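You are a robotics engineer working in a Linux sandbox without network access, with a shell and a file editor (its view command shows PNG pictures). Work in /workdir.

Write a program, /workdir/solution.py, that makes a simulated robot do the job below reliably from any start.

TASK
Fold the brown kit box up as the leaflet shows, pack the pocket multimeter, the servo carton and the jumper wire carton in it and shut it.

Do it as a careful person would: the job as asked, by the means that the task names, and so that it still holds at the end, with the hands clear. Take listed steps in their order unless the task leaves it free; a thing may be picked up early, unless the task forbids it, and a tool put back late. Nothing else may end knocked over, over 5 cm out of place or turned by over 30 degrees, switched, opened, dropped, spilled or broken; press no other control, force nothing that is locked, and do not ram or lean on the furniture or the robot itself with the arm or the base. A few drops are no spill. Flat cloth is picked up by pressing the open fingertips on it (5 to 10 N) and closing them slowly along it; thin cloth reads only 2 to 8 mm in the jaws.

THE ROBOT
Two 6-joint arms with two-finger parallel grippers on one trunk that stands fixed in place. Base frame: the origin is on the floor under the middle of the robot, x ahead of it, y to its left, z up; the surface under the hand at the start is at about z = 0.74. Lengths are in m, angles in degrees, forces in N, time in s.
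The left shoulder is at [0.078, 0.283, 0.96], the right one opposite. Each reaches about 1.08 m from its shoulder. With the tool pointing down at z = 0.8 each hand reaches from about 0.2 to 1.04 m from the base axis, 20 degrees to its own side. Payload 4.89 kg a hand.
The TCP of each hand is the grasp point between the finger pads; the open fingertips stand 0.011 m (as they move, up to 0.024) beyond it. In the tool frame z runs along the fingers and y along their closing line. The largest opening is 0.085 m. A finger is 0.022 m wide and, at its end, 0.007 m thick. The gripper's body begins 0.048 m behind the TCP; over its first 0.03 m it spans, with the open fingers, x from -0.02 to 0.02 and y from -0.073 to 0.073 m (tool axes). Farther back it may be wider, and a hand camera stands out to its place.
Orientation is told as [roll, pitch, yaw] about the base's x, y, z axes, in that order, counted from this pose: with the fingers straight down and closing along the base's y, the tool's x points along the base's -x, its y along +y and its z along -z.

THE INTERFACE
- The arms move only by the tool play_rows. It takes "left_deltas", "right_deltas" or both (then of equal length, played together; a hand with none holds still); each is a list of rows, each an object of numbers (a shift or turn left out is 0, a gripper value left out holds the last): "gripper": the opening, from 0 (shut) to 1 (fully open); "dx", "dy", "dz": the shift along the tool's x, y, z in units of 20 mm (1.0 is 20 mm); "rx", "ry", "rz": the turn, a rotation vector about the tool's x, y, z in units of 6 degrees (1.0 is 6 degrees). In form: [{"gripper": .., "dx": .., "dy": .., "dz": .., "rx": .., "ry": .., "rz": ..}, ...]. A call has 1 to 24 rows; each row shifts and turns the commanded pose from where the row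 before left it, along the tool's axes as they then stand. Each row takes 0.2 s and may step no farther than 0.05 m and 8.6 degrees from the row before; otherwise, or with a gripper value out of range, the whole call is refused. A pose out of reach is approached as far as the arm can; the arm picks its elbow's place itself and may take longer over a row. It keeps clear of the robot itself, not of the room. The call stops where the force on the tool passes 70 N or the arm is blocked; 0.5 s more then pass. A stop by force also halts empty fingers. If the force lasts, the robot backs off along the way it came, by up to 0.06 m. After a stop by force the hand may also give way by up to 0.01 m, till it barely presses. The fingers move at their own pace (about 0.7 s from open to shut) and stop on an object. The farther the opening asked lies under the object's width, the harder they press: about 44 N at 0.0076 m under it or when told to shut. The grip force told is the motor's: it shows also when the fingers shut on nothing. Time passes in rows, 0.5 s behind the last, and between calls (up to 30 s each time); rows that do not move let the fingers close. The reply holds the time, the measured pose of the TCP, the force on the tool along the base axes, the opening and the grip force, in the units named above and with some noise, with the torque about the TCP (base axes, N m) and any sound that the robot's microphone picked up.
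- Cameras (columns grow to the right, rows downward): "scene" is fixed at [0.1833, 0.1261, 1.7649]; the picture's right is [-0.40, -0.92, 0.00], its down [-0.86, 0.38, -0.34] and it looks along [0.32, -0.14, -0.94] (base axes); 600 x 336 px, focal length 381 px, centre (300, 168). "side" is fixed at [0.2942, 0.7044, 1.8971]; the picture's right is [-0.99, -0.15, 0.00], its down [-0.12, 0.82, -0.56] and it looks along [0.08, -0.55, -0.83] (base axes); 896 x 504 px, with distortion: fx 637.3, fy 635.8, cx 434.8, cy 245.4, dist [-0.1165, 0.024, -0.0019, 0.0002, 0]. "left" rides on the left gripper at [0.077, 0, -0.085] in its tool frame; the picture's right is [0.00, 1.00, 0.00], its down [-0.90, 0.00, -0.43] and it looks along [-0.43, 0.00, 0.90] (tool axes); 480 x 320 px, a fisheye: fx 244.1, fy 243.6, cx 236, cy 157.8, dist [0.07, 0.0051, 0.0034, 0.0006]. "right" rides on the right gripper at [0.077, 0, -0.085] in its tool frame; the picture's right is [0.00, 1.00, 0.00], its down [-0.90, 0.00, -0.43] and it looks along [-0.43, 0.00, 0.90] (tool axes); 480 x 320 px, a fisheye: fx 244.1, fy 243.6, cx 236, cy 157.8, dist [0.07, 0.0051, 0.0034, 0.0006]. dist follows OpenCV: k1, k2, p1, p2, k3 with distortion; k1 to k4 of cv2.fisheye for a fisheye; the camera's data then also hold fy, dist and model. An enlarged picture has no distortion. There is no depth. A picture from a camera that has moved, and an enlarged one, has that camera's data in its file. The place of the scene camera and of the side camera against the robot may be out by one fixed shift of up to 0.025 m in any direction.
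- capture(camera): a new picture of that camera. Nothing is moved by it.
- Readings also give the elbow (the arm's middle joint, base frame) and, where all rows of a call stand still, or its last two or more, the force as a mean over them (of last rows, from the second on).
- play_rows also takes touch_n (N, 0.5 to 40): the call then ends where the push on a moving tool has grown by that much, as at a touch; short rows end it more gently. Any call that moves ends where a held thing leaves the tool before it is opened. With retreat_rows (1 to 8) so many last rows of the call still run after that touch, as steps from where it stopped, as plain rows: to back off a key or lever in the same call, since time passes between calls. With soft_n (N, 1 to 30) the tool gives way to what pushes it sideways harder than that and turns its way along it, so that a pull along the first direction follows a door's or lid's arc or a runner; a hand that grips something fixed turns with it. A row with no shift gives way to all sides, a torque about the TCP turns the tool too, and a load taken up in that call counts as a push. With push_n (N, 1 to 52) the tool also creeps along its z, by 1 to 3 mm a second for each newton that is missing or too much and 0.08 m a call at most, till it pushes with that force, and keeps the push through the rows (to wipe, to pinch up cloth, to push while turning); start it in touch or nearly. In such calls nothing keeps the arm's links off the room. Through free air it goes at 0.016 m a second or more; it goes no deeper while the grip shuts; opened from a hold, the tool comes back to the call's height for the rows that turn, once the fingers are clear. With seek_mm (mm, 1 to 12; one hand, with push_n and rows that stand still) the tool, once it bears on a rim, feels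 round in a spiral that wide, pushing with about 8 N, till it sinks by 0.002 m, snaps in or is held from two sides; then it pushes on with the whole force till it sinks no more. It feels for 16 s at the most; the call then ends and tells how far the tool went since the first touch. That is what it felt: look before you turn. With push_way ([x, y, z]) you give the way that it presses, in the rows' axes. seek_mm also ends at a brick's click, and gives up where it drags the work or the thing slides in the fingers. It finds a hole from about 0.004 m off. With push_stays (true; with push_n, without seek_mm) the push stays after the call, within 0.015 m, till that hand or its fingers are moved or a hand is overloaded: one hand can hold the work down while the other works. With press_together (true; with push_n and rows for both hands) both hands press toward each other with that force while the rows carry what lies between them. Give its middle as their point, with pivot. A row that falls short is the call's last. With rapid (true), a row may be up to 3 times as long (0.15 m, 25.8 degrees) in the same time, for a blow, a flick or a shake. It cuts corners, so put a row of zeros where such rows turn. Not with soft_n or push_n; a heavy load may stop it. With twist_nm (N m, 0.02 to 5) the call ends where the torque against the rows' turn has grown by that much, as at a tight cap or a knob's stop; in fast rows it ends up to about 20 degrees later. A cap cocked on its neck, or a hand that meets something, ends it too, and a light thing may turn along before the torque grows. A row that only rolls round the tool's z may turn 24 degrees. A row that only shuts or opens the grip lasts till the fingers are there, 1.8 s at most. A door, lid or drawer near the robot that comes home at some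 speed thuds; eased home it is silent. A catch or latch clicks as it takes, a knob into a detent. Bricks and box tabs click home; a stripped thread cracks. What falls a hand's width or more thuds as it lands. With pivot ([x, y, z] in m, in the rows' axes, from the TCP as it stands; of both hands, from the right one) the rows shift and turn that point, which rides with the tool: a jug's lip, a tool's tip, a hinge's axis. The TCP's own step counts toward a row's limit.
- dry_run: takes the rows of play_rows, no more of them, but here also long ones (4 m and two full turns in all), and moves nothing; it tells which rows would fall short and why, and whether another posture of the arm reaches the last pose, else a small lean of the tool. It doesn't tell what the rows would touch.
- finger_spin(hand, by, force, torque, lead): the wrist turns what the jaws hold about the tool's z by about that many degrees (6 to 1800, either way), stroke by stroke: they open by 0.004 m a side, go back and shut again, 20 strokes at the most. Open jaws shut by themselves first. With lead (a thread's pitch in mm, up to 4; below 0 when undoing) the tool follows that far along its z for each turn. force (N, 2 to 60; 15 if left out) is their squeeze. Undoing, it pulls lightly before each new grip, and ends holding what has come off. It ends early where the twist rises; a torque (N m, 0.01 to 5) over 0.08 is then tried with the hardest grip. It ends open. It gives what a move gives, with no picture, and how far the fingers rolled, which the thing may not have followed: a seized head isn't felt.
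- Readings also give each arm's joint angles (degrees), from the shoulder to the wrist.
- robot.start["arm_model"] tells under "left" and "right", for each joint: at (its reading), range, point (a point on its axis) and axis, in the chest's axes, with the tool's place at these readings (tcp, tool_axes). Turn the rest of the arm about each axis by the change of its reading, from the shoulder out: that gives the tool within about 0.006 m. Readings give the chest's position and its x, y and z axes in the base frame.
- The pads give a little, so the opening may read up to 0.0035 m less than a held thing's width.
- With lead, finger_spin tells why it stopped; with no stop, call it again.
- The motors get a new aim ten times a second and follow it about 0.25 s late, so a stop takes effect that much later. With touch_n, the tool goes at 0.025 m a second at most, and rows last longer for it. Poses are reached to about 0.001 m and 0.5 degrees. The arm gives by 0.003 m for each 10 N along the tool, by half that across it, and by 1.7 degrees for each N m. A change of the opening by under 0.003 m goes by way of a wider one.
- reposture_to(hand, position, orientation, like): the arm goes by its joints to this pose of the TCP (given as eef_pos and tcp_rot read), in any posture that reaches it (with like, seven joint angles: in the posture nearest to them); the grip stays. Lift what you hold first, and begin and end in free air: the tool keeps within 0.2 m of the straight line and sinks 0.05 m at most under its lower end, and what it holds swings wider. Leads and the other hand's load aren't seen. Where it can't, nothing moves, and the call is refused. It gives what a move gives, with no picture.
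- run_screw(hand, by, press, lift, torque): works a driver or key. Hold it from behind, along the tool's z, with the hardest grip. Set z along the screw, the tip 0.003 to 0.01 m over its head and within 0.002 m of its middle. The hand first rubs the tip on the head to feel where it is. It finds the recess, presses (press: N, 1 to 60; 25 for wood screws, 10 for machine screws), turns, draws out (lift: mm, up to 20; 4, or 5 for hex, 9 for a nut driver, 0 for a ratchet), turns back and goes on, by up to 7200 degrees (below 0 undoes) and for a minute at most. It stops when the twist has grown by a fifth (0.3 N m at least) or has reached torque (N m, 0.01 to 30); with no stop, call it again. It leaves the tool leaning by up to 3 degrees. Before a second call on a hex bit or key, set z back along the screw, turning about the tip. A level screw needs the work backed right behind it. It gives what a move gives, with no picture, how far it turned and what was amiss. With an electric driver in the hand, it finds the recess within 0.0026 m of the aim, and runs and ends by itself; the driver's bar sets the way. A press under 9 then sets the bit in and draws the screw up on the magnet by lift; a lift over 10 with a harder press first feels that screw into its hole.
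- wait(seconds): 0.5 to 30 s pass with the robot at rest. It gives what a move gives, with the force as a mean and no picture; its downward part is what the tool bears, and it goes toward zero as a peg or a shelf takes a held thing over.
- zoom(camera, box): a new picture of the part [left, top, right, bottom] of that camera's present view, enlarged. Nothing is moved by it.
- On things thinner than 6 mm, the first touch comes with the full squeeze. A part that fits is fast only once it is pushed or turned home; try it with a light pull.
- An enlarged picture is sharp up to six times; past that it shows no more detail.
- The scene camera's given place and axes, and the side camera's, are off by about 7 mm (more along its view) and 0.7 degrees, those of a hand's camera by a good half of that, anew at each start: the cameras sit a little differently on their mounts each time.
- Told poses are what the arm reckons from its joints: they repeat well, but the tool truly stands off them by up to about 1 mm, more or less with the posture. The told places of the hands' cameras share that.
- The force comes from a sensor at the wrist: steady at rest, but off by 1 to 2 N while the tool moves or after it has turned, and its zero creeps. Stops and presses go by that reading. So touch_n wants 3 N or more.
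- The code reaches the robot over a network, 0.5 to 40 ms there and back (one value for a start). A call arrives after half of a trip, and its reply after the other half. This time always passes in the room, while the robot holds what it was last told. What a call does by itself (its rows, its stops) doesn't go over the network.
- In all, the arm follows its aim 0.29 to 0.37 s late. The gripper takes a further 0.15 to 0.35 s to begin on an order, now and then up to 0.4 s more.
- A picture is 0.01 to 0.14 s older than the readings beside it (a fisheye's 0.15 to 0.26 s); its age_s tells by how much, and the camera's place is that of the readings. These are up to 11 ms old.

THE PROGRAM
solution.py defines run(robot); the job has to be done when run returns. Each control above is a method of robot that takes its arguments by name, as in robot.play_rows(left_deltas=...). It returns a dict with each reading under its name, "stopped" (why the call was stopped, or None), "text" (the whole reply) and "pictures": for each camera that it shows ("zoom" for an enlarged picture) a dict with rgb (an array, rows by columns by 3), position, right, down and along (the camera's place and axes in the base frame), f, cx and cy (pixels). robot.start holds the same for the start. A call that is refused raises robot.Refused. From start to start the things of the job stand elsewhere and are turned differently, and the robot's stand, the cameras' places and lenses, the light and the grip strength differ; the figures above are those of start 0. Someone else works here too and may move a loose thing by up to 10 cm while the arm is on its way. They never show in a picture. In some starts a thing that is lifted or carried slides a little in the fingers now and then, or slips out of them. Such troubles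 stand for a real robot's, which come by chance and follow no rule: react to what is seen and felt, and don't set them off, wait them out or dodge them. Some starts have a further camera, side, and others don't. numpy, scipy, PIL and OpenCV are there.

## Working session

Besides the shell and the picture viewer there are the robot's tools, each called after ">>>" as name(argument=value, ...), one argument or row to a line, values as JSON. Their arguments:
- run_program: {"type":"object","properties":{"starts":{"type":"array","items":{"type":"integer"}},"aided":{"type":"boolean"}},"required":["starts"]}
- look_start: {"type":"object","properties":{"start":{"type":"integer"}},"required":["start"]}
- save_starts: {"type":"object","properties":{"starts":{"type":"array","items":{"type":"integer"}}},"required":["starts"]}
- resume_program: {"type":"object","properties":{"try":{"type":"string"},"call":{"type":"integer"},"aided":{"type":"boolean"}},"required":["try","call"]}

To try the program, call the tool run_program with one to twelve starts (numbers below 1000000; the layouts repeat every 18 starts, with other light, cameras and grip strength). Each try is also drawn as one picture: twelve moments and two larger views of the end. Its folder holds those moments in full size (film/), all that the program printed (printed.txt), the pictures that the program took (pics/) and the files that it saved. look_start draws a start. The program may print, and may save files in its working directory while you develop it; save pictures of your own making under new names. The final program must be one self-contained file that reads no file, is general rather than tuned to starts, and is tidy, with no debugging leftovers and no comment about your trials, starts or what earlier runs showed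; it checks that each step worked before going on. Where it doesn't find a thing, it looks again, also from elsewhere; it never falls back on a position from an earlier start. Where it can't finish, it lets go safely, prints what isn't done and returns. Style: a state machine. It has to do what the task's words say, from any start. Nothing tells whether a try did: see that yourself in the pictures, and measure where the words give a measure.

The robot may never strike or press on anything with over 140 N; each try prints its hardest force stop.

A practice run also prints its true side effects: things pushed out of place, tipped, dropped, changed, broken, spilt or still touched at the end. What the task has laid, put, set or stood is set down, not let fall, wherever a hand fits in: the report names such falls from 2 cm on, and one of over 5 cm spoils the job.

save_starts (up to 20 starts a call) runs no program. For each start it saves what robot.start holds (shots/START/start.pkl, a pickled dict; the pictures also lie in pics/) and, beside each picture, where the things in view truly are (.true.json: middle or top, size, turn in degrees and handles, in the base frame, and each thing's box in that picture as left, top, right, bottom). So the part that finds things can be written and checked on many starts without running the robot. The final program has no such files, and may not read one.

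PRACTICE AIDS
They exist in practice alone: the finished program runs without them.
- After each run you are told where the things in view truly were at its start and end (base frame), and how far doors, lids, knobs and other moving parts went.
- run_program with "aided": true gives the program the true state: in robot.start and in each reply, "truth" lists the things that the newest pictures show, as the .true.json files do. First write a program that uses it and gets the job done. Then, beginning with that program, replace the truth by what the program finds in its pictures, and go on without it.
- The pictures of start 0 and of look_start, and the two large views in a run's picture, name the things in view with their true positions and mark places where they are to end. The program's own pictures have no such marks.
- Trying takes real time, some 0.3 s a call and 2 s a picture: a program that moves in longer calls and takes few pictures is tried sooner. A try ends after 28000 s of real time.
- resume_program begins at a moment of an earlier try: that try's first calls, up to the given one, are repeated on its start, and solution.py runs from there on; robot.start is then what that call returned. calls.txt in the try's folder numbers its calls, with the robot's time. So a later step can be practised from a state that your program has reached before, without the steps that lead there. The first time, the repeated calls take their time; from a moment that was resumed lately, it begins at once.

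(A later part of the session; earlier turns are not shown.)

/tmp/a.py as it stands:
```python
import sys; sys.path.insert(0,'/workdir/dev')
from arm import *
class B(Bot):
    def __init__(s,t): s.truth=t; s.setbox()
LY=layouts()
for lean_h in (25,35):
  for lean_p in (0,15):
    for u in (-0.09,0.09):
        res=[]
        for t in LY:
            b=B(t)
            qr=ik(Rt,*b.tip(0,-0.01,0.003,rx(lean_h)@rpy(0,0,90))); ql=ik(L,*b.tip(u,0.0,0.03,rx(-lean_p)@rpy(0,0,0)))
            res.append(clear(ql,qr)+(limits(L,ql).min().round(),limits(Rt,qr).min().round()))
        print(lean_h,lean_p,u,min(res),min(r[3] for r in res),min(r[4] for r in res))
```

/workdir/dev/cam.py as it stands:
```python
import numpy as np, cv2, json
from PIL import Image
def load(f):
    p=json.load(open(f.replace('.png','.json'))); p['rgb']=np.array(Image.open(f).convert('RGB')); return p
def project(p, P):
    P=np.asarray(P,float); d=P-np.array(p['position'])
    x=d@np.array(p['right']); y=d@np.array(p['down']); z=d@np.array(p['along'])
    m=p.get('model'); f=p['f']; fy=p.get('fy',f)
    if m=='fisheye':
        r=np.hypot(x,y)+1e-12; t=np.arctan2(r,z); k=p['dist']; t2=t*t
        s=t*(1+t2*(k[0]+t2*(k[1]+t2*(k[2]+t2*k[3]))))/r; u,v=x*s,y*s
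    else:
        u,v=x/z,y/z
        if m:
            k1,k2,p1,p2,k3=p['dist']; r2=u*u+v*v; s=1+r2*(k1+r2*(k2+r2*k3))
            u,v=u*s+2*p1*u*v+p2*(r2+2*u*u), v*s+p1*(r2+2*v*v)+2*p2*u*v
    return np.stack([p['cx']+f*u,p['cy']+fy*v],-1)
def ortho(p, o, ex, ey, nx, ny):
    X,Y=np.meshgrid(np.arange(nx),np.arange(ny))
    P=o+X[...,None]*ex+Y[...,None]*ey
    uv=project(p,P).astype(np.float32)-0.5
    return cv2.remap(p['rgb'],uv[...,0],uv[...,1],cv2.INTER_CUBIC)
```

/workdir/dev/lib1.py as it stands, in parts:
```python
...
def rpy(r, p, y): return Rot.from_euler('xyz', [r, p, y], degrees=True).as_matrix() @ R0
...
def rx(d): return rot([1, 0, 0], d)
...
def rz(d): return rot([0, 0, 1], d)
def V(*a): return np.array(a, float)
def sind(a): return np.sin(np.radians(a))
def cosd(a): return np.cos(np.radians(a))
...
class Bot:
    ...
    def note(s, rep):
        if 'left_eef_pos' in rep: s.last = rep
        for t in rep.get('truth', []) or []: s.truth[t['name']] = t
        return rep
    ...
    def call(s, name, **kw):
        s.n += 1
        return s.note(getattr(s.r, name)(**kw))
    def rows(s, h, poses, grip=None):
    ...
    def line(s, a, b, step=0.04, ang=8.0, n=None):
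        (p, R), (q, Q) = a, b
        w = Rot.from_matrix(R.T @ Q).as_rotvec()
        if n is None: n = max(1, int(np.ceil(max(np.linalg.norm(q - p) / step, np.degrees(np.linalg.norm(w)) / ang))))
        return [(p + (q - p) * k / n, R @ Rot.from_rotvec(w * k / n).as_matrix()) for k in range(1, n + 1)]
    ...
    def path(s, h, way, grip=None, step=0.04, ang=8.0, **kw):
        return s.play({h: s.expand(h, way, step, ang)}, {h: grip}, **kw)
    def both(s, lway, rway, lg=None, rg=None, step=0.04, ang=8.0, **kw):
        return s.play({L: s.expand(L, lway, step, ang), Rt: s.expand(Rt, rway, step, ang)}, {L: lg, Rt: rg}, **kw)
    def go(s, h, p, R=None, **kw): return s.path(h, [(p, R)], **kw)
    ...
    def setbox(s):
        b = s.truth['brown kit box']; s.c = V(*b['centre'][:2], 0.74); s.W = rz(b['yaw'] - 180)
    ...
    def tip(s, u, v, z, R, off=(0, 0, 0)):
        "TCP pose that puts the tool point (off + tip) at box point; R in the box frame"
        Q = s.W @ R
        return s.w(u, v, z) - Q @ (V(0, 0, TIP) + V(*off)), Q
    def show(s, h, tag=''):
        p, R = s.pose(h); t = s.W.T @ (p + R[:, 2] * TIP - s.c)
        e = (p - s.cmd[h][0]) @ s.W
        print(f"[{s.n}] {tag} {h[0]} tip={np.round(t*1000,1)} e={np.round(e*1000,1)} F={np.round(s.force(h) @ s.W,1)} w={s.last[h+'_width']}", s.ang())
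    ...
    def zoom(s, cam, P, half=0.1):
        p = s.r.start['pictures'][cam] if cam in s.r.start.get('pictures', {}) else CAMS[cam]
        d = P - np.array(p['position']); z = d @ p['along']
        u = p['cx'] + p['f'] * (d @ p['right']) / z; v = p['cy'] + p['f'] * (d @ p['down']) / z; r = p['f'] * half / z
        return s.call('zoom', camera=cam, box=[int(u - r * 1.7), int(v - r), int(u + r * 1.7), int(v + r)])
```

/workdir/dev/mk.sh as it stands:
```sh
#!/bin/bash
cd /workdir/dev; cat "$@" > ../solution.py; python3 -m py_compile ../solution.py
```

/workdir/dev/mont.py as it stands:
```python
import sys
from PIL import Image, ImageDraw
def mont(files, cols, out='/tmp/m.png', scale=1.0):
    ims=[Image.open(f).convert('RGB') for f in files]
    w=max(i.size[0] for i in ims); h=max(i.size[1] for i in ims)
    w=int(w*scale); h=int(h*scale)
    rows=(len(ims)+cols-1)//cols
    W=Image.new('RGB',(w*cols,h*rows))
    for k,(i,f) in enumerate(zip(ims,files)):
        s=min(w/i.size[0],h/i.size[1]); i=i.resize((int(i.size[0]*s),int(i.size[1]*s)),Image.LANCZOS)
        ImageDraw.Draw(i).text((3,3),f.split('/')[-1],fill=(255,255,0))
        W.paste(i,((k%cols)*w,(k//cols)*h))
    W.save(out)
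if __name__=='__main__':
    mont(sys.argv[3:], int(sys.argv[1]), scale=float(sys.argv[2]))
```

>>> run_program(
  starts=[0],
  aided=true,
)

```text
start 0: the program ran to its end; ended at 76 s after 32 calls; force stops 0; side effects: homebox is still touched; picture: runs/010_start0/film.png
truly, at the start (base frame, m): brown kit box middle [0.416, -0.117, 0.741], turned 162.0 degrees; pocket multimeter middle [0.303, 0.266, 0.748], turned -105.0 degrees; brown kit box inside top [0.416, -0.118, 0.743], turned 162.0 degrees; servo carton middle [0.414, 0.177, 0.75], turned 75.0 degrees; jumper wire carton middle [0.548, 0.143, 0.748], turned -132.0 degrees; box leaflet middle [0.729, -0.027, 0.873], turned -87.0 degrees; brown kit box left back ear middle [0.504, -0.255, 0.741], turned to 0.0 degrees (shut 90.0, open 0.0); wiring chart middle [0.747, 0.585, 0.915], turned -90.0 degrees; brown kit box left side middle [0.536, -0.154, 0.741], turned to 0.0 degrees (shut 90.0, open 0.0); yellow patch plug middle [0.45, 0.328, 0.746], turned -90.0 degrees; yellow patch plug middle [0.45, 0.418, 0.746], turned -90.0 degrees; blue patch plug middle [0.45, 0.473, 0.746], turned -90.0 degrees; brown kit box left lid wing middle [0.463, -0.351, 0.741], turned to 0.0 degrees (shut 90.0, open 0.0); brown kit box left front ear middle [0.568, -0.052, 0.741], turned to -0.0 degrees (shut 90.0, open 0.0); yellow patch lead middle [0.349, 0.373, 0.743]; blue patch plug middle [0.45, 0.563, 0.746], turned -90.0 degrees
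truly, at the end (base frame, m): brown kit box middle [0.417, -0.118, 0.741], turned 162.0 degrees; pocket multimeter middle [0.303, 0.266, 0.748], turned -105.0 degrees; brown kit box inside top [0.417, -0.12, 0.743], turned 162.0 degrees; servo carton middle [0.414, 0.177, 0.75], turned 75.0 degrees; jumper wire carton middle [0.548, 0.143, 0.748], turned -132.0 degrees; brown kit box back wall middle [0.385, -0.219, 0.741], turned to 0.2 degrees (shut 90.0, open 0.0); brown kit box left side middle [0.529, -0.153, 0.76], turned to 50.8 degrees (shut 90.0, open 0.0); brown kit box front wall middle [0.45, -0.017, 0.742], turned to 0.0 degrees (shut 90.0, open 0.0); brown kit box right side middle [0.298, -0.08, 0.747], turned to 12.6 degrees (shut 90.0, open 0.0); brown kit box left back ear middle [0.497, -0.254, 0.76], turned to 0.1 degrees (shut 90.0, open 0.0); brown kit box wall top middle [0.458, 0.009, 0.742], turned to -0.0 degrees (shut 90.0, open 0.0); brown kit box left front ear middle [0.561, -0.051, 0.76], turned to -0.0 degrees (shut 90.0, open 0.0); brown kit box right back ear middle [0.267, -0.18, 0.747], turned to 0.1 degrees (shut 90.0, open 0.0); brown kit box right front ear middle [0.331, 0.022, 0.747], turned to -0.0 degrees (shut 90.0, open 0.0); brown kit box inner wall middle [0.466, 0.034, 0.742], turned to -0.0 degrees (shut 90.0, open 0.0); brown kit box lid middle [0.355, -0.315, 0.742], turned to -0.2 degrees (shut 90.0, open 0.0)
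truly, parts that move: brown kit box left back ear turns from 90 (shut) to 0 (open) degrees: 0 at the start, 0 to 0.1 on the way, 0.1 at the end; brown kit box left side turns from 90 (shut) to 0 (open) degrees: 0 at the start, 0 to 115.1 on the way, 50.8 at the end; brown kit box left lid wing turns from 90 (shut) to 0 (open) degrees: 0 at the start, 0 to 0 on the way, 0 at the end; brown kit box left front ear turns from 90 (shut) to 0 (open) degrees: -0 at the start, -0 to -0 on the way, -0 at the end; brown kit box back wall turns from 90 (shut) to 0 (open) degrees: -0 at the start, -0 to 0.2 on the way, 0.2 at the end; brown kit box lid turns from 90 (shut) to 0 (open) degrees: 0 at the start, -0.2 to 0 on the way, -0.2 at the end; brown kit box lid flap turns from 90 (shut) to 0 (open) degrees: 0 at the start, 0 to 0 on the way, 0 at the end; brown kit box right side turns from 90 (shut) to 0 (open) degrees: 0 at the start, 0 to 12.6 on the way, 12.6 at the end
1.2 15.4] F=[-6.5  4.5 48.9] w=0.0 box=[1.0, 0.0, 1.0, 0, 0]
[8] 60 l tip=[-135.7    0.7   39. ] e=[-0.3  0.7  0.2] F=[-0.8  0.9  0.1] w=0.0 Rside=12.6 box=[2.0, 1.0, 1.0, 0, 0]
[9] 90 l tip=[-113.4    0.6   41.1] e=[ 0.6  0.5 -0.4] F=[-1.4  1.2  0. ] w=0.0 Rside=12.6 box=[2.0, 1.0, 1.0, 0, 0]
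[10] released l tip=[-155.6   -0.4   34.7] e=[ 0.3 -0.4 -0.3] F=[-0.7  0.5 -0.3] w=0.0 Rside=12.6 box=[2.0, 1.0, 1.0, 0, 0]
[11] 90 l tip=[-113.6    0.1   41.6] e=[0.4 0.2 0.1] F=[-0.8  1.1 -0.3] w=0.0 Rside=12.6 box=[2.0, 1.0, 1.0, 0, 0]
[12] held l tip=[-113.6    0.1   41.6] e=[0.4 0.2 0.1] F=[-0.9  1.2 -0.2] w=0.0 Rside=12.6 box=[2.0, -0.0, 1.0, 0, 0]
[13] released l tip=[-155.3   -0.2   35. ] e=[ 0.7 -0.2  0. ] F=[-0.6  1.1 -0.4] w=0.0 Rside=12.6 box=[2.0, -0.0, 1.0, 0, 0]
[14] 110 l tip=[-100.2    0.2   38.9] e=[-0.   0.2 -0.7] F=[-1.4  1.3  0.1] w=0.0 Rside=12.6 box=[2.0, -0.0, 1.0, 0, 0]
[15] released l tip=[-156.3   -0.2   34.9] e=[-0.3 -0.1 -0.1] F=[-0.7  0.9  0.3] w=0.0 Rside=12.6 box=[2.0, -0.0, 1.0, 0, 0]
[16] 120 l tip=[-93.7   0.3  36.8] e=[ 0.1  0.3 -0.1] F=[-2.   1.4  0. ] w=0.0 Rside=12.6 box=[2.0, -0.0, 1.0, 0, 0]
[17] released l tip=[-155.4   -0.2   34.9] e=[ 0.6 -0.2 -0.1] F=[-0.2  0.8  0.3] w=0.0 Rside=12.6 box=[2.0, -0.0, 1.0, 0, 0]
[18] 120 l tip=[-93.4  -0.2  36.4] e=[ 0.4 -0.1 -0.5] F=[-1.2  1.2  0. ] w=0.0 Rside=12.6 box=[2.0, -0.0, 1.0, 0, 0]
[19] released l tip=[-155.3    0.3   34.5] e=[ 0.6  0.4 -0.5] F=[-0.3  1.  -0.4] w=0.0 Rside=12.6 box=[2.0, -0.0, 1.0, 0, 0]
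[20] 130 l tip=[-87.9   0.   32.4] e=[-0.   0.1 -0.7] F=[-0.9  1.2  0.2] w=0.0 Rside=12.6 box=[2.0, -0.0, 1.0, 0, 0]
[21] released l tip=[-155.9    0.    34.9] e=[ 0.   0.1 -0.1] F=[-0.9  1.4 -0.2] w=0.0 Rside=12.6 box=[2.0, -0.0, 1.0, 0, 0]
[25]  l tip=[161.8   0.4   3.4] e=[6.8 0.5 2.9] F=[19.  -1.  -0.4] w=0.0 Lside=3.2 Rside=12.6 box=[2.0, -0.0, 1.0, 0, 0]
[25]  r tip=[ 1.3 -3.1  8.9] e=[ 1.1  0.4 15.2] F=[-5.   1.1 49.2] w=0.0 Lside=3.2 Rside=12.6 box=[2.0, -0.0, 1.0, 0, 0]
[27] 60 l tip=[138.9   0.2  42.3] e=[3.3 0.2 3.5] F=[ 7.8 -0.3  5. ] w=0.0 Lside=59.0 Rside=12.6 box=[1.0, -1.0, 1.0, 0, 0]
[28] 120 l tip=[93.8 -0.3 45.3] e=[-0.1 -0.2  8.4] F=[-5.8  2.6 18.4] w=0.0 Lside=115.1 Rside=12.6 box=[1.0, -1.0, 1.0, 0, 0]
[29] released l tip=[155.7   0.3  35.4] e=[-0.4  0.3  0.4] F=[-0.8  1.   0.6] w=0.0 Lside=50.8 Rside=12.6 box=[1.0, -1.0, 1.0, 0, 0]
[32] later r tip=[ 1.1 -3.3  8.9] e=[ 1.   0.2 15.2] F=[-4.5  1.1 49.6] w=0.0 Lside=50.8 Rside=12.6 box=[1.0, -1.0, 1.0, 0, 0]
```

```bash
cd /workdir; cat $(ls -d runs/* | tail -1)/printed.txt | head -7
```

```text
[3]  r tip=[-0.5 -0.9 15.6] e=[-0.5  0.  -0.8] F=[-0.9 -1.5  1.2] w=0.0 box=[0.0, 0.0, 1.0, 0, 0]
[4]  r tip=[-0.8 -1.9  9.2] e=[-0.8  1.4 15.4] F=[-9.   5.1 49.3] w=0.0 box=[0.0, 0.0, 1.0, 0, 0]
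[6]  l tip=[-159.5    0.3    0.7] e=[-4.6  0.4  0.2] F=[-14.3  -1.7   2.4] w=0.0 box=[1.0, 0.0, 1.0, 0, 0]
[6]  r tip=[-0.1 -2.2  9.2] e=[-0.2  1.2 15.4] F=[-6.5  4.5 48.9] w=0.0 box=[1.0, 0.0, 1.0, 0, 0]
[8] 60 l tip=[-135.7    0.7   39. ] e=[-0.3  0.7  0.2] F=[-0.8  0.9  0.1] w=0.0 Rside=12.6 box=[2.0, 1.0, 1.0, 0, 0]
[9] 90 l tip=[-113.4    0.6   41.1] e=[ 0.6  0.5 -0.4] F=[-1.4  1.2  0. ] w=0.0 Rside=12.6 box=[2.0, 1.0, 1.0, 0, 0]
[10] released l tip=[-155.6   -0.4   34.7] e=[ 0.3 -0.4 -0.3] F=[-0.7  0.5 -0.3] w=0.0 Rside=12.6 box=[2.0, 1.0, 1.0, 0, 0]
```

```bash
cd /workdir/dev; cat > e4.py <<'EOF'
def run(robot):
    b = Bot(robot); b.setbox()
    b.go(Rt, [0.5, -0.3, 1.05])
    RH = rx(35) @ rpy(0, 0, 90); RP = rpy(0, 0, 0); oh = (0.011, 0, 0)
    b.both([b.tip(-0.16, 0.0, 0.15, RP)], [b.tip(0, -0.01, 0.15, RH, oh)], 0, 0)
    def side(s, tops, hold=0):
        off = (s * 0.011, 0, 0); nm = 'brown kit box ' + ('left' if s > 0 else 'right') + ' side'
        T = lambda x, z, R=RP: b.tip(s * (0.1015 + x), 0, z, R, off)
        b.path(L, [T(0.054, 0.09), T(0.054, 0.008)])
        b.path(L, [T(0.054, 0.0003), T(0.042, 0.0003)], step=0.003); b.call('capture', camera=Rt); b.show(L)
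        for th in (8, 16, 24):
            b.path(L, [T(0.042 * cosd(t), 0.042 * sind(t) + 0.0003) for t in (th - 4, th)]); b.show(L, th)
        b.path(L, [T(0.052, 0.02), T(0.054, 0.002)], step=0.01); b.show(L, 'off')
        a0 = b.truth[nm]['now']
        def arc(th):
            R = rx(-np.interp(th, [50, 90], [0, 12])) @ RP
            if th <= 90:
                r = 0.048 - np.interp(th, [0, 30, 60], [0.004, 0.004, 0.0015]); dz = np.interp(th, [0, 60, 90], [0.007, 0.007, 0.008])
                return T(r * cosd(th) + 0.0015 * sind(th), 0.0015 + r * sind(th) - dz, R)
            r = 0.039
            return T(r * cosd(th) + 0.0015 * sind(th), 0.0015 + r * sind(th) - 0.0015 * cosd(th), R)
        b.path(L, [arc(10)], step=0.004); b.show(L, 'in')
        for th in (30, 50, 70):
            b.path(L, [arc(t) for t in (th - 15, th - 10, th - 5, th)]); b.show(L, th)
        for top, hold in tops:
            b.path(L, [arc(t) for t in range(70, top + 1, 10)]); b.show(L, top)
            if hold: b.call('wait', seconds=hold); b.show(L, 'held')
            b.path(L, [arc(t) for t in range(top, 89, -10)] + [T(0.045, 0.035)]); b.show(L, 'released')
        b.path(L, [b.tip(s * 0.145, 0, 0.1, RP, off)])
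    b.path(Rt, [b.tip(0, -0.01, 0.01, RH, oh)])
    b.path(Rt, [b.tip(-0.002, -0.011, -0.012, RH, oh)], step=0.003); b.show(Rt)
    side(-1, [(90, 0), (90, 10), (110, 0), (120, 0), (120, 0), (130, 0), (150, 0)])
    b.path(L, [b.tip(-0.145, 0.08, 0.1, rx(-12) @ RP), b.tip(0.145, 0.08, 0.1, rx(-12) @ RP)])
    side(1, [(130, 0)])
    b.call('wait', seconds=10); b.call('capture', camera=Rt); b.show(Rt, 'later')
EOF
./mk.sh lib1.py e4.py
```

```text
(no output)
```

>>> run_program(
  starts=[0],
  aided=true,
)

```text
start 0: the program ran to its end; ended at 96 s after 48 calls; force stops 0; side effects: homebox is still touched; picture: runs/011_start0/film.png
truly, at the start (base frame, m): brown kit box middle [0.416, -0.117, 0.741], turned 162.0 degrees; pocket multimeter middle [0.303, 0.266, 0.748], turned -105.0 degrees; brown kit box inside top [0.416, -0.118, 0.743], turned 162.0 degrees; servo carton middle [0.414, 0.177, 0.75], turned 75.0 degrees; jumper wire carton middle [0.548, 0.143, 0.748], turned -132.0 degrees; box leaflet middle [0.729, -0.027, 0.873], turned -87.0 degrees; brown kit box left back ear middle [0.504, -0.255, 0.741], turned to 0.0 degrees (shut 90.0, open 0.0); wiring chart middle [0.747, 0.585, 0.915], turned -90.0 degrees; brown kit box left side middle [0.536, -0.154, 0.741], turned to 0.0 degrees (shut 90.0, open 0.0); yellow patch plug middle [0.45, 0.328, 0.746], turned -90.0 degrees; yellow patch plug middle [0.45, 0.418, 0.746], turned -90.0 degrees; blue patch plug middle [0.45, 0.473, 0.746], turned -90.0 degrees; brown kit box left lid wing middle [0.463, -0.351, 0.741], turned to 0.0 degrees (shut 90.0, open 0.0); brown kit box left front ear middle [0.568, -0.052, 0.741], turned to -0.0 degrees (shut 90.0, open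 0.0); yellow patch lead middle [0.349, 0.373, 0.743]; blue patch plug middle [0.45, 0.563, 0.746], turned -90.0 degrees
truly, at the end (base frame, m): brown kit box middle [0.416, -0.117, 0.741], turned 162.0 degrees; pocket multimeter middle [0.303, 0.266, 0.748], turned -105.0 degrees; brown kit box inside top [0.415, -0.118, 0.743], turned 162.0 degrees; servo carton middle [0.414, 0.177, 0.75], turned 75.0 degrees; jumper wire carton middle [0.548, 0.143, 0.748], turned -132.0 degrees; brown kit box back wall middle [0.384, -0.218, 0.741], turned to 0.2 degrees (shut 90.0, open 0.0); brown kit box left side middle [0.523, -0.15, 0.763], turned to 64.3 degrees (shut 90.0, open 0.0); brown kit box right side middle [0.302, -0.081, 0.758], turned to 41.9 degrees (shut 90.0, open 0.0); brown kit box front wall middle [0.448, -0.016, 0.742], turned to 0.0 degrees (shut 90.0, open 0.0); brown kit box left back ear middle [0.491, -0.251, 0.763], turned to 0.1 degrees (shut 90.0, open 0.0); brown kit box right back ear middle [0.27, -0.181, 0.757], turned to 0.1 degrees (shut 90.0, open 0.0); brown kit box wall top middle [0.456, 0.01, 0.742], turned to -0.0 degrees (shut 90.0, open 0.0); brown kit box left front ear middle [0.555, -0.048, 0.763], turned to -0.0 degrees (shut 90.0, open 0.0); brown kit box right front ear middle [0.334, 0.022, 0.758], turned to -0.0 degrees (shut 90.0, open 0.0); brown kit box inner wall middle [0.464, 0.036, 0.742], turned to -0.0 degrees (shut 90.0, open 0.0); brown kit box lid middle [0.354, -0.313, 0.742], turned to -0.2 degrees (shut 90.0, open 0.0)
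truly, parts that move: brown kit box left back ear turns from 90 (shut) to 0 (open) degrees: 0 at the start, 0 to 0.1 on the way, 0.1 at the end; brown kit box left side turns from 90 (shut) to 0 (open) degrees: 0 at the start, 0 to 127.3 on the way, 64.3 at the end; brown kit box left lid wing turns from 90 (shut) to 0 (open) degrees: 0 at the start, 0 to 0 on the way, 0 at the end; brown kit box left front ear turns from 90 (shut) to 0 (open) degrees: -0 at the start, -0 to -0 on the way, -0 at the end; brown kit box back wall turns from 90 (shut) to 0 (open) degrees: -0 at the start, -0 to 0.2 on the way, 0.2 at the end; brown kit box lid turns from 90 (shut) to 0 (open) degrees: 0 at the start, -0.2 to 0 on the way, -0.2 at the end; brown kit box lid flap turns from 90 (shut) to 0 (open) degrees: 0 at the start, 0 to 0 on the way, 0 at the end; brown kit box right side turns from 90 (shut) to 0 (open) degrees: 0 at the start, 0 to 87.2 on the way, 41.9 at the end
5  0.9  0.8] w=0.0 Rside=42.4 box=[1.0, 0.0, 1.0, 0, 0]
[23] 120 l tip=[-94.5   0.5  35.6] e=[-0.2  0.5 -0.4] F=[-1.4  1.2 -0.4] w=0.0 Rside=42.4 box=[1.0, 0.0, 1.0, 0, 0]
[24] released l tip=[-157.4    0.2   34.9] e=[ 0.   0.2 -0.1] F=[-0.6  1.5  0.4] w=0.0 Rside=42.4 box=[1.0, 0.0, 1.0, 0, 0]
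[25] 120 l tip=[-94.2   0.3  35.8] e=[ 0.1  0.3 -0.2] F=[-1.4  0.6 -0.1] w=0.0 Rside=42.4 box=[1.0, 0.0, 1.0, 0, 0]
[26] released l tip=[-157.     0.8   34.3] e=[ 0.5  0.7 -0.7] F=[-0.5  0.8 -0.7] w=0.0 Rside=42.0 box=[1.0, 0.0, 1.0, 0, 0]
[27] 130 l tip=[-88.4   0.5  31.6] e=[ 0.2  0.5 -0.7] F=[-1.3  1.4 -0.1] w=0.0 Rside=42.0 box=[1.0, 0.0, 1.0, 0, 0]
[28] released l tip=[-157.1    0.2   34.5] e=[ 0.3  0.3 -0.5] F=[-0.6  1.6 -0.5] w=0.0 Rside=42.0 box=[1.0, 0.0, 1.0, 0, 0]
[29] 150 l tip=[-79.2   0.7  21.8] e=[ 0.3  0.7 -0.5] F=[-1.4  1.1 -0.7] w=0.0 Rside=42.0 box=[1.0, 0.0, 1.0, 0, 0]
[30] released l tip=[-157.2    0.5   34.8] e=[ 0.2  0.5 -0.2] F=[-0.8  0.7  0. ] w=0.0 Rside=42.0 box=[1.0, 0.0, 1.0, 0, 0]
[35]  l tip=[161.    0.5   1.2] e=[6.1 0.6 0.9] F=[14.4  0.1 -0.1] w=0.0 Lside=0.9 Rside=42.0 box=[1.0, 0.0, 1.0, 0, 0]
[36] 8 l tip=[159.9   0.4   6.5] e=[5.5 0.5 0.4] F=[14.4  0.1 -1.5] w=0.0 Lside=7.4 Rside=42.0 box=[0.0, 0.0, 1.0, 0, 0]
[37] 16 l tip=[158.9   0.4  11.9] e=[5.6 0.5 0. ] F=[15.2  0.1 -1.5] w=0.0 Lside=13.9 Rside=42.0 box=[0.0, 0.0, 1.0, 0, 0]
[38] 24 l tip=[156.8   0.5  18.3] e=[5.5 0.6 0.9] F=[13.5  0.3 -0.3] w=0.0 Lside=21.9 Rside=42.0 box=[0.0, 0.0, 1.0, 0, 0]
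[39] off l tip=[167.1   0.2   1.3] e=[ 0.6  0.2 -0.7] F=[-1.   0.5 -0.1] w=0.0 Lside=4.8 Rside=41.9 box=[0.0, 0.0, 1.0, 0, 0]
[40] in l tip=[159.9   0.2   2.5] e=[3.6 0.3 0.4] F=[ 7.7 -0.7 -0.3] w=0.0 Lside=6.5 Rside=41.9 box=[0.0, 0.0, 1.0, 0, 0]
[41] 30 l tip=[156.4   0.2  17.1] e=[4.8 0.4 0.6] F=[11.  -1.7 -0.6] w=0.0 Lside=24.2 Rside=41.9 box=[0.0, 0.0, 1.0, 0, 0]
[42] 50 l tip=[147.2   0.1  31.4] e=[3.9 0.2 1.9] F=[ 9.  -0.4  3.5] w=0.0 Lside=45.1 Rside=41.9 box=[0.0, 0.0, 1.0, 0, 0]
[43] 70 l tip=[132.    0.3  38.8] e=[2.1 0.3 1. ] F=[4.7 0.4 2.2] w=0.0 Lside=66.9 Rside=41.9 box=[0.0, 0.0, 1.0, 0, 0]
[44] 130 l tip=[90.2 -0.  33.3] e=[ 1.4 -0.   1. ] F=[ 2.1 -0.1  2.6] w=0.0 Lside=127.3 Rside=41.9 box=[0.0, 0.0, 1.0, 0, 0]
[45] released l tip=[157.9   0.2  34.6] e=[ 0.4  0.3 -0.4] F=[-0.8  1.1 -0.9] w=0.0 Lside=64.3 Rside=41.9 box=[0.0, 0.0, 1.0, 0, 0]
[48] later r tip=[-0.7 -1.2  8.9] e=[ 1.2  0.4 14.3] F=[-1.7 -0.5 45.4] w=0.0 Lside=64.3 Rside=41.9 box=[0.0, 0.0, 1.0, 0, 0]
```

```bash
cd /workdir; cat $(ls -d runs/* | tail -1)/printed.txt | head -18 | sed 's/ w=0.0//; s/box=.*//'
```

```text
[4]  r tip=[-0.5 -1.1  9. ] e=[ 1.4  0.5 14.4] F=[-3.1  1.  45.1] 
[7]  l tip=[-160.3   -0.3    0.5] e=[-5.5 -0.2  0.2] F=[-16.5  -0.9   2.9] 
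[8] 8 l tip=[-159.9   -0.4    4.1] e=[-5.4 -0.4 -2. ] F=[-14.7  -1.5  -0.7] Rside=4.3 
[9] 16 l tip=[-159.1   -0.1    9.6] e=[-5.8 -0.  -2.3] F=[-16.2  -1.9  -1.4] Rside=11.0 
[10] 24 l tip=[-157.1   -0.1   16.4] e=[-5.9 -0.  -1. ] F=[-15.9  -1.3  -0.2] Rside=19.1 
[11] off l tip=[-166.9    0.3    2. ] e=[-0.5  0.3  0. ] F=[-0.8  1.3 -0.2] Rside=3.3 
[12] in l tip=[-159.6    0.3    1.5] e=[-3.3  0.3 -0.6] F=[-10.3   2.    1.4] Rside=2.4 
[13] 30 l tip=[-157.4    0.1   14.7] e=[-5.7  0.2 -1.8] F=[-15.2  -1.4  -0.4] Rside=18.3 
[14] 50 l tip=[-149.2    0.1   30.3] e=[-5.9  0.1  0.8] F=[-18.8   1.    8.3] Rside=39.5 
[15] 70 l tip=[-131.7    0.4   38.3] e=[-1.8  0.3  0.5] F=[-6.1  2.   2.2] Rside=67.1 
[16] 90 l tip=[-115.4   -0.    40.6] e=[-1.4  0.   0.6] F=[-4.2  0.2  0.8] Rside=87.2 
[17] released l tip=[-157.8    0.2   35.3] e=[-0.3  0.2  0.3] F=[-1.3  1.3  0.1] Rside=42.4 
[18] 90 l tip=[-113.8    0.5   40.1] e=[0.2 0.4 0.1] F=[-0.9  1.3 -0.6] Rside=42.4 
[19] held l tip=[-113.7    0.4   40.2] e=[0.2 0.3 0.2] F=[-0.5  1.4 -0.1] Rside=42.4 
[20] released l tip=[-157.7    0.4   35.3] e=[-0.3  0.5  0.3] F=[-0.8  1.   0. ] Rside=42.4 
[21] 110 l tip=[-100.3    0.3   38.4] e=[ 0.3  0.3 -0.2] F=[-1.2  1.4 -0.1] Rside=42.4 
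[22] released l tip=[-157.5    0.7   34.6] e=[-0.   0.8 -0.4] F=[-0.5  0.9  0.8] Rside=42.4 
[23] 120 l tip=[-94.5   0.5  35.6] e=[-0.2  0.5 -0.4] F=[-1.4  1.2 -0.4] Rside=42.4 
```

```bash
cd /workdir/dev
python3 - <<'EOF'
s=open('lib1.py').read()
s=s.replace("""        s.n += 1
        return s.note""","""        s.save(); s.n += 1
        return s.note""")
s+='''    def save(s):
        with open('states.pkl', 'ab') as f: pickle.dump((s.n, {k: v for k, v in s.__dict__.items() if k not in ('r', 'last')}), f)
    def load(s, run, n):
        import glob
        with open(glob.glob(f'/workdir/runs/{run}_*/states.pkl')[0], 'rb') as f:
            while True:
                k, d = pickle.load(f)
                if k == n: s.__dict__.update(d); s.note(s.r.start); return
'''
open('lib1.py','w').write(s)
EOF
cat > e5.py <<'EOF'
def run(robot):
    b = Bot(robot); b.c = V(0.416, -0.117, 0.74); b.W = rz(-18); b.n = 45
    RH = rx(35) @ rpy(0, 0, 90); RP = rx(-12) @ rpy(0, 0, 0); oh = (0.011, 0, 0)
    b.cmd[Rt] = b.tip(-0.002, -0.011, -0.012, RH, oh)
    def side(s, tops, v, a0):
        off = (s * 0.011, 0, 0); nm = 'brown kit box ' + ('left' if s > 0 else 'right') + ' side'
        T = lambda x, z, R=RP: b.tip(s * (0.1015 + x), v, z, R, off)
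        def arc(th):
            if th <= 90:
                r = 0.048 - np.interp(th, [0, 30, 60], [0.003, 0.003, 0.0015]); dz = 0.008
                return T(r * cosd(th) + 0.0015 * sind(th), 0.0015 + r * sind(th) - dz)
            r = 0.039
            return T(r * cosd(th) + 0.0015 * sind(th), 0.003 + r * sind(th) - 0.0015 * cosd(th))
        for top, hold in tops:
            a0 = b.truth[nm]['now']
            b.path(L, [T(0.055, 0.048 * sind(a0) - 0.007)] + [arc(t) for t in np.linspace(a0, top, 14)]); b.show(L, top)
            if hold: b.call('wait', seconds=hold); b.show(L, 'held')
            b.path(L, [arc(t) for t in np.linspace(top, 90, 7)] + [T(0.055, 0.035)]); b.show(L, 'released')
    b.call('capture', camera=Rt)
    side(1, [(130, 20)], 0, 64)
    b.path(Rt, [b.tip(0, -0.011, 0.015, RH, oh), b.tip(0, -0.06, 0.012, RH, oh)])
    b.path(Rt, [b.tip(-0.002, -0.061, -0.009, RH, oh)], step=0.003); b.show(Rt)
    side(1, [(160, 0), (170, 0), (177, 0), (177, 15)], 0.03, 64)
    b.path(L, [b.tip(0.17, 0.06, 0.1, RP), b.tip(-0.17, 0.06, 0.1, RP)])
    side(-1, [(180, 0)], 0.03, 64)
    b.path(L, [b.tip(-0.17, 0.06, 0.1, RP)])
    b.call('wait', seconds=10); b.call('capture', camera=Rt); b.show(Rt, 'later'); b.save()
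EOF
./mk.sh lib1.py e5.py
```

```text
(no output)
```

>>> resume_program(
  try="011_start0",
  call=45,
  aided=true,
)

```text
start 0: the program ran to its end; ended at 176 s after 21 calls; force stops 0; side effects: homebox is still touched; picture: runs/012_start0/film.png
truly, at the start (base frame, m): brown kit box middle [0.416, -0.117, 0.741], turned 162.0 degrees; pocket multimeter middle [0.303, 0.266, 0.748], turned -105.0 degrees; brown kit box inside top [0.416, -0.118, 0.743], turned 162.0 degrees; servo carton middle [0.414, 0.177, 0.75], turned 75.0 degrees; jumper wire carton middle [0.548, 0.143, 0.748], turned -132.0 degrees; box leaflet middle [0.729, -0.027, 0.873], turned -87.0 degrees; brown kit box left back ear middle [0.504, -0.255, 0.741], turned to 0.0 degrees (shut 90.0, open 0.0); wiring chart middle [0.747, 0.585, 0.915], turned -90.0 degrees; brown kit box left side middle [0.536, -0.154, 0.741], turned to 0.0 degrees (shut 90.0, open 0.0); yellow patch plug middle [0.45, 0.328, 0.746], turned -90.0 degrees; yellow patch plug middle [0.45, 0.418, 0.746], turned -90.0 degrees; blue patch plug middle [0.45, 0.473, 0.746], turned -90.0 degrees; brown kit box left lid wing middle [0.463, -0.351, 0.741], turned to 0.0 degrees (shut 90.0, open 0.0); brown kit box left front ear middle [0.568, -0.052, 0.741], turned to -0.0 degrees (shut 90.0, open 0.0); yellow patch lead middle [0.349, 0.373, 0.743]; blue patch plug middle [0.45, 0.563, 0.746], turned -90.0 degrees
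truly, at the end (base frame, m): brown kit box middle [0.416, -0.117, 0.741], turned 162.0 degrees; pocket multimeter middle [0.303, 0.266, 0.748], turned -105.0 degrees; brown kit box inside top [0.415, -0.119, 0.743], turned 162.0 degrees; servo carton middle [0.414, 0.177, 0.75], turned 75.0 degrees; jumper wire carton middle [0.548, 0.143, 0.748], turned -132.0 degrees; brown kit box back wall middle [0.384, -0.218, 0.741], turned to 0.3 degrees (shut 90.0, open 0.0); brown kit box right front ear middle [0.33, 0.016, 0.763], turned to -37.8 degrees (shut 90.0, open 0.0); brown kit box left side middle [0.51, -0.147, 0.765], turned to 96.4 degrees (shut 90.0, open 0.0); brown kit box right side middle [0.317, -0.086, 0.765], turned to 83.8 degrees (shut 90.0, open 0.0); brown kit box left back ear middle [0.499, -0.246, 0.767], turned to -45.2 degrees (shut 90.0, open 0.0); brown kit box right back ear middle [0.271, -0.176, 0.763], turned to -38.0 degrees (shut 90.0, open 0.0); brown kit box lid middle [0.353, -0.314, 0.742], turned to -0.3 degrees (shut 90.0, open 0.0); brown kit box front wall middle [0.448, -0.016, 0.742], turned to -0.0 degrees (shut 90.0, open 0.0); brown kit box right lid wing middle [0.242, -0.282, 0.742], turned to -0.0 degrees (shut 90.0, open 0.0); brown kit box left lid wing middle [0.463, -0.352, 0.742], turned to 0.0 degrees (shut 90.0, open 0.0); brown kit box wall top middle [0.456, 0.01, 0.742], turned to -0.0 degrees (shut 90.0, open 0.0)
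truly, parts that move: brown kit box left back ear turns from 90 (shut) to 0 (open) degrees: 0 at the start, -78.9 to 0.1 on the way, -45.2 at the end; brown kit box left side turns from 90 (shut) to 0 (open) degrees: 0 at the start, 0 to 161 on the way, 96.4 at the end; brown kit box left lid wing turns from 90 (shut) to 0 (open) degrees: 0 at the start, 0 to 0 on the way, 0 at the end; brown kit box left front ear turns from 90 (shut) to 0 (open) degrees: -0 at the start, -78.8 to -0 on the way, -45.2 at the end; brown kit box back wall turns from 90 (shut) to 0 (open) degrees: -0 at the start, -0 to 0.3 on the way, 0.3 at the end; brown kit box lid turns from 90 (shut) to 0 (open) degrees: 0 at the start, -0.3 to 0 on the way, -0.3 at the end; brown kit box lid flap turns from 90 (shut) to 0 (open) degrees: 0 at the start, 0 to 0 on the way, 0 at the end; brown kit box right side turns from 90 (shut) to 0 (open) degrees: 0 at the start, 0 to 161.7 on the way, 83.8 at the end
ip=[89.8  0.3 34.6] e=[1.1 0.3 0.8] F=[2.2 0.5 1.5] w=0.0 Lside=126.5 Rside=41.9 box=[0.0, 0.0, 1.0, 0, 0]
[48] held l tip=[89.3  0.4 33.9] e=[0.8 0.4 0.1] F=[0.7 0.  2.4] w=0.0 Lside=127.8 Rside=41.9 box=[0.0, 0.0, 1.0, 0, 0]
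[49] released l tip=[167.4   0.3  34.4] e=[ 0.   0.2 -0.6] F=[-1.4  0.8 -0.5] w=0.0 Lside=75.8 Rside=41.9 box=[0.0, 0.0, 1.0, 0, 0]
[51]  r tip=[ -0.4 -51.    9. ] e=[ 1.5  0.6 11.4] F=[-1.7  0.8 39. ] w=0.0 Lside=75.8 Rside=41.9 box=[-1.0, -0.0, 1.0, 0, 0]
[52] 160 l tip=[80.2 30.3 25.2] e=[3.7 0.4 7.5] F=[ 5.9  0.2 15.6] w=0.0 Lside=144.6 Lbackear=-20.1 Rside=41.9 Lfrontear=-20.1 box=[-1.0, -0.0, 1.0, 0, 0]
[53] released l tip=[167.5  30.5  33.8] e=[ 0.1  0.4 -1.2] F=[-1.5  0.8 -0.8] w=0.0 Lside=80.8 Lbackear=-9.3 Rside=41.9 Lfrontear=-9.4 box=[-1.0, -0.0, 1.0, 0, 0]
[54] 170 l tip=[78.6 30.6 21.8] e=[ 4.1  0.6 10.6] F=[ 4.   3.  22.2] w=0.0 Lside=150.3 Lbackear=-37.7 Rside=41.9 Lfrontear=-37.7 box=[-1.0, -0.0, 1.0, 0, 0]
[55] released l tip=[167.5  30.2  34.6] e=[ 0.1  0.2 -0.4] F=[-1.3  1.5 -0.2] w=0.0 Lside=85.1 Lbackear=-28.1 Rside=41.9 Lfrontear=-28.1 box=[-1.0, -0.0, 1.0, 0, 0]
[56] 177 l tip=[75.5 30.  15.4] e=[2.  0.1 8.9] F=[-1.5  1.8 21.6] w=0.0 Lside=160.8 Lbackear=-77.1 Rside=41.9 Lfrontear=-77.1 box=[-1.0, -0.0, 1.0, 0, 0]
[57] released l tip=[167.5  29.7  34.3] e=[ 0.1 -0.3 -0.7] F=[-1.   0.8 -0.5] w=0.0 Lside=89.2 Lbackear=-37.1 Rside=41.9 Lfrontear=-37.0 box=[-1.0, -0.0, 1.0, 0, 0]
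[58] 177 l tip=[75.6 30.1 15.3] e=[2.1 0.1 8.8] F=[-1.   1.4 21.3] w=0.0 Lside=160.9 Lbackear=-77.7 Rside=41.9 Lfrontear=-77.7 box=[-1.0, -0.0, 1.0, 0, 0]
[59] held l tip=[75.7 30.1 15.1] e=[2.2 0.1 8.6] F=[-0.7  1.7 21.3] w=0.0 Lside=161.0 Lbackear=-78.9 Rside=41.9 Lfrontear=-78.8 box=[-1.0, -0.0, 1.0, 0, 0]
[60] released l tip=[168.2  30.3  34.6] e=[ 0.8  0.2 -0.4] F=[-1.1  1.1 -0.5] w=0.0 Lside=96.4 Lbackear=-45.2 Rside=41.9 Lfrontear=-45.2 box=[-1.0, -0.0, 1.0, 0, 0]
[62] 180 l tip=[-75.7  30.5  15. ] e=[-2.3  0.5 10.5] F=[-17.2   3.5  29.9] w=0.0 Lside=96.4 Lbackear=-45.2 Rside=161.7 Lfrontear=-45.2 Rbackear=-78.9 Rfrontear=-78.3 box=[0.0, 0.0, 1.0, 0, 0]
[63] released l tip=[-166.6   31.1   34.6] e=[ 0.9  1.1 -0.4] F=[-0.9  1.6  0. ] w=0.0 Lside=96.4 Lbackear=-45.2 Rside=83.8 Lfrontear=-45.2 Rbackear=-38.0 Rfrontear=-37.8 box=[0.0, 0.0, 1.0, 0, 0]
[66] later r tip=[  0. -51.   9.] e=[ 1.9  0.7 11.4] F=[-1.9 -2.1 39.3] w=0.0 Lside=96.4 Lbackear=-45.2 Rside=83.8 Lfrontear=-45.2 Rbackear=-38.0 Rfrontear=-37.8 box=[0.0, 0.0, 1.0, 0, 0]
```

```bash
cd /workdir/dev
ls ../runs/012_start0/pics; python3 mont.py 2 1.0 $(ls ../runs/012_start0/pics/*right.png | tail -1) ../runs/012_start0/film/11*.png
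```

```text
060_right.json
060_right.png
089_right.json
089_right.png
```

View /tmp/m.png

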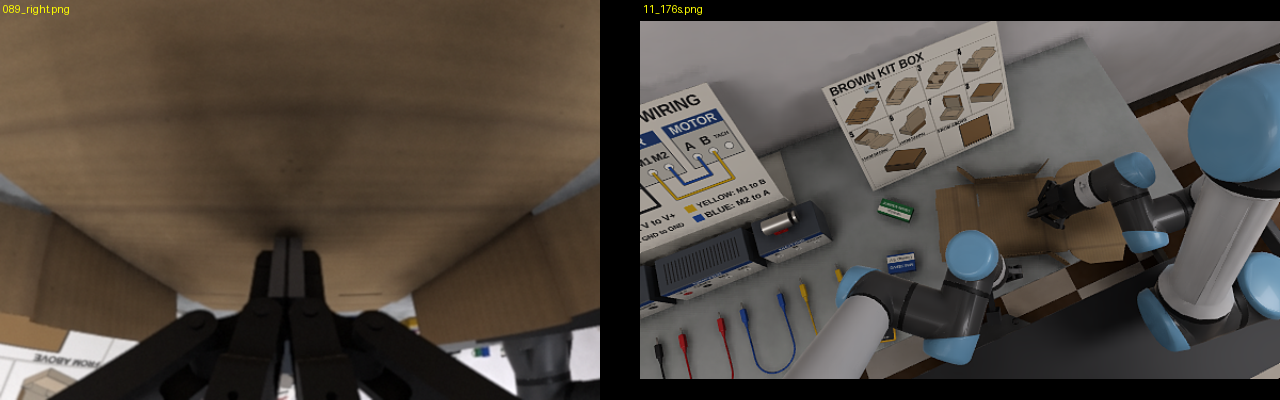

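```bash
cd /workdir/dev; cat > /tmp/a.py <<'EOF'
import sys,pickle; sys.path.insert(0,'/workdir/dev')
from cam import *; from lib1 import *
out=[]
for s in range(18):
    p=pickle.load(open(f'/workdir/shots/{s}/start.pkl','rb'))['pictures']['scene']
    k=0.004
    im=ortho(p,V(0.9,0.5,0.74),V(0,-k,0),V(-k,0,0),325,210).copy()
    im=(255*(im/255)**0.7).astype(np.uint8)
    for x in (0.2,0.3,0.6,0.7): cv2.line(im,(0,int((0.9-x)/k)),(325,int((0.9-x)/k)),(0,255,255),1)
    for y in (0,-0.6): cv2.line(im,(int((0.5-y)/k),0),(int((0.5-y)/k),210),(0,255,255),1)
    cv2.putText(im,str(s),(2,14),0,0.5,(255,255,0))
    out.append(im)
out+= [out[0]*0]*2
Image.fromarray(np.vstack([np.hstack(out[i:i+5]) for i in range(0,20,5)])).save('/tmp/m.png')
EOF
python3 /tmp/a.py
```

```text
(no output)
```

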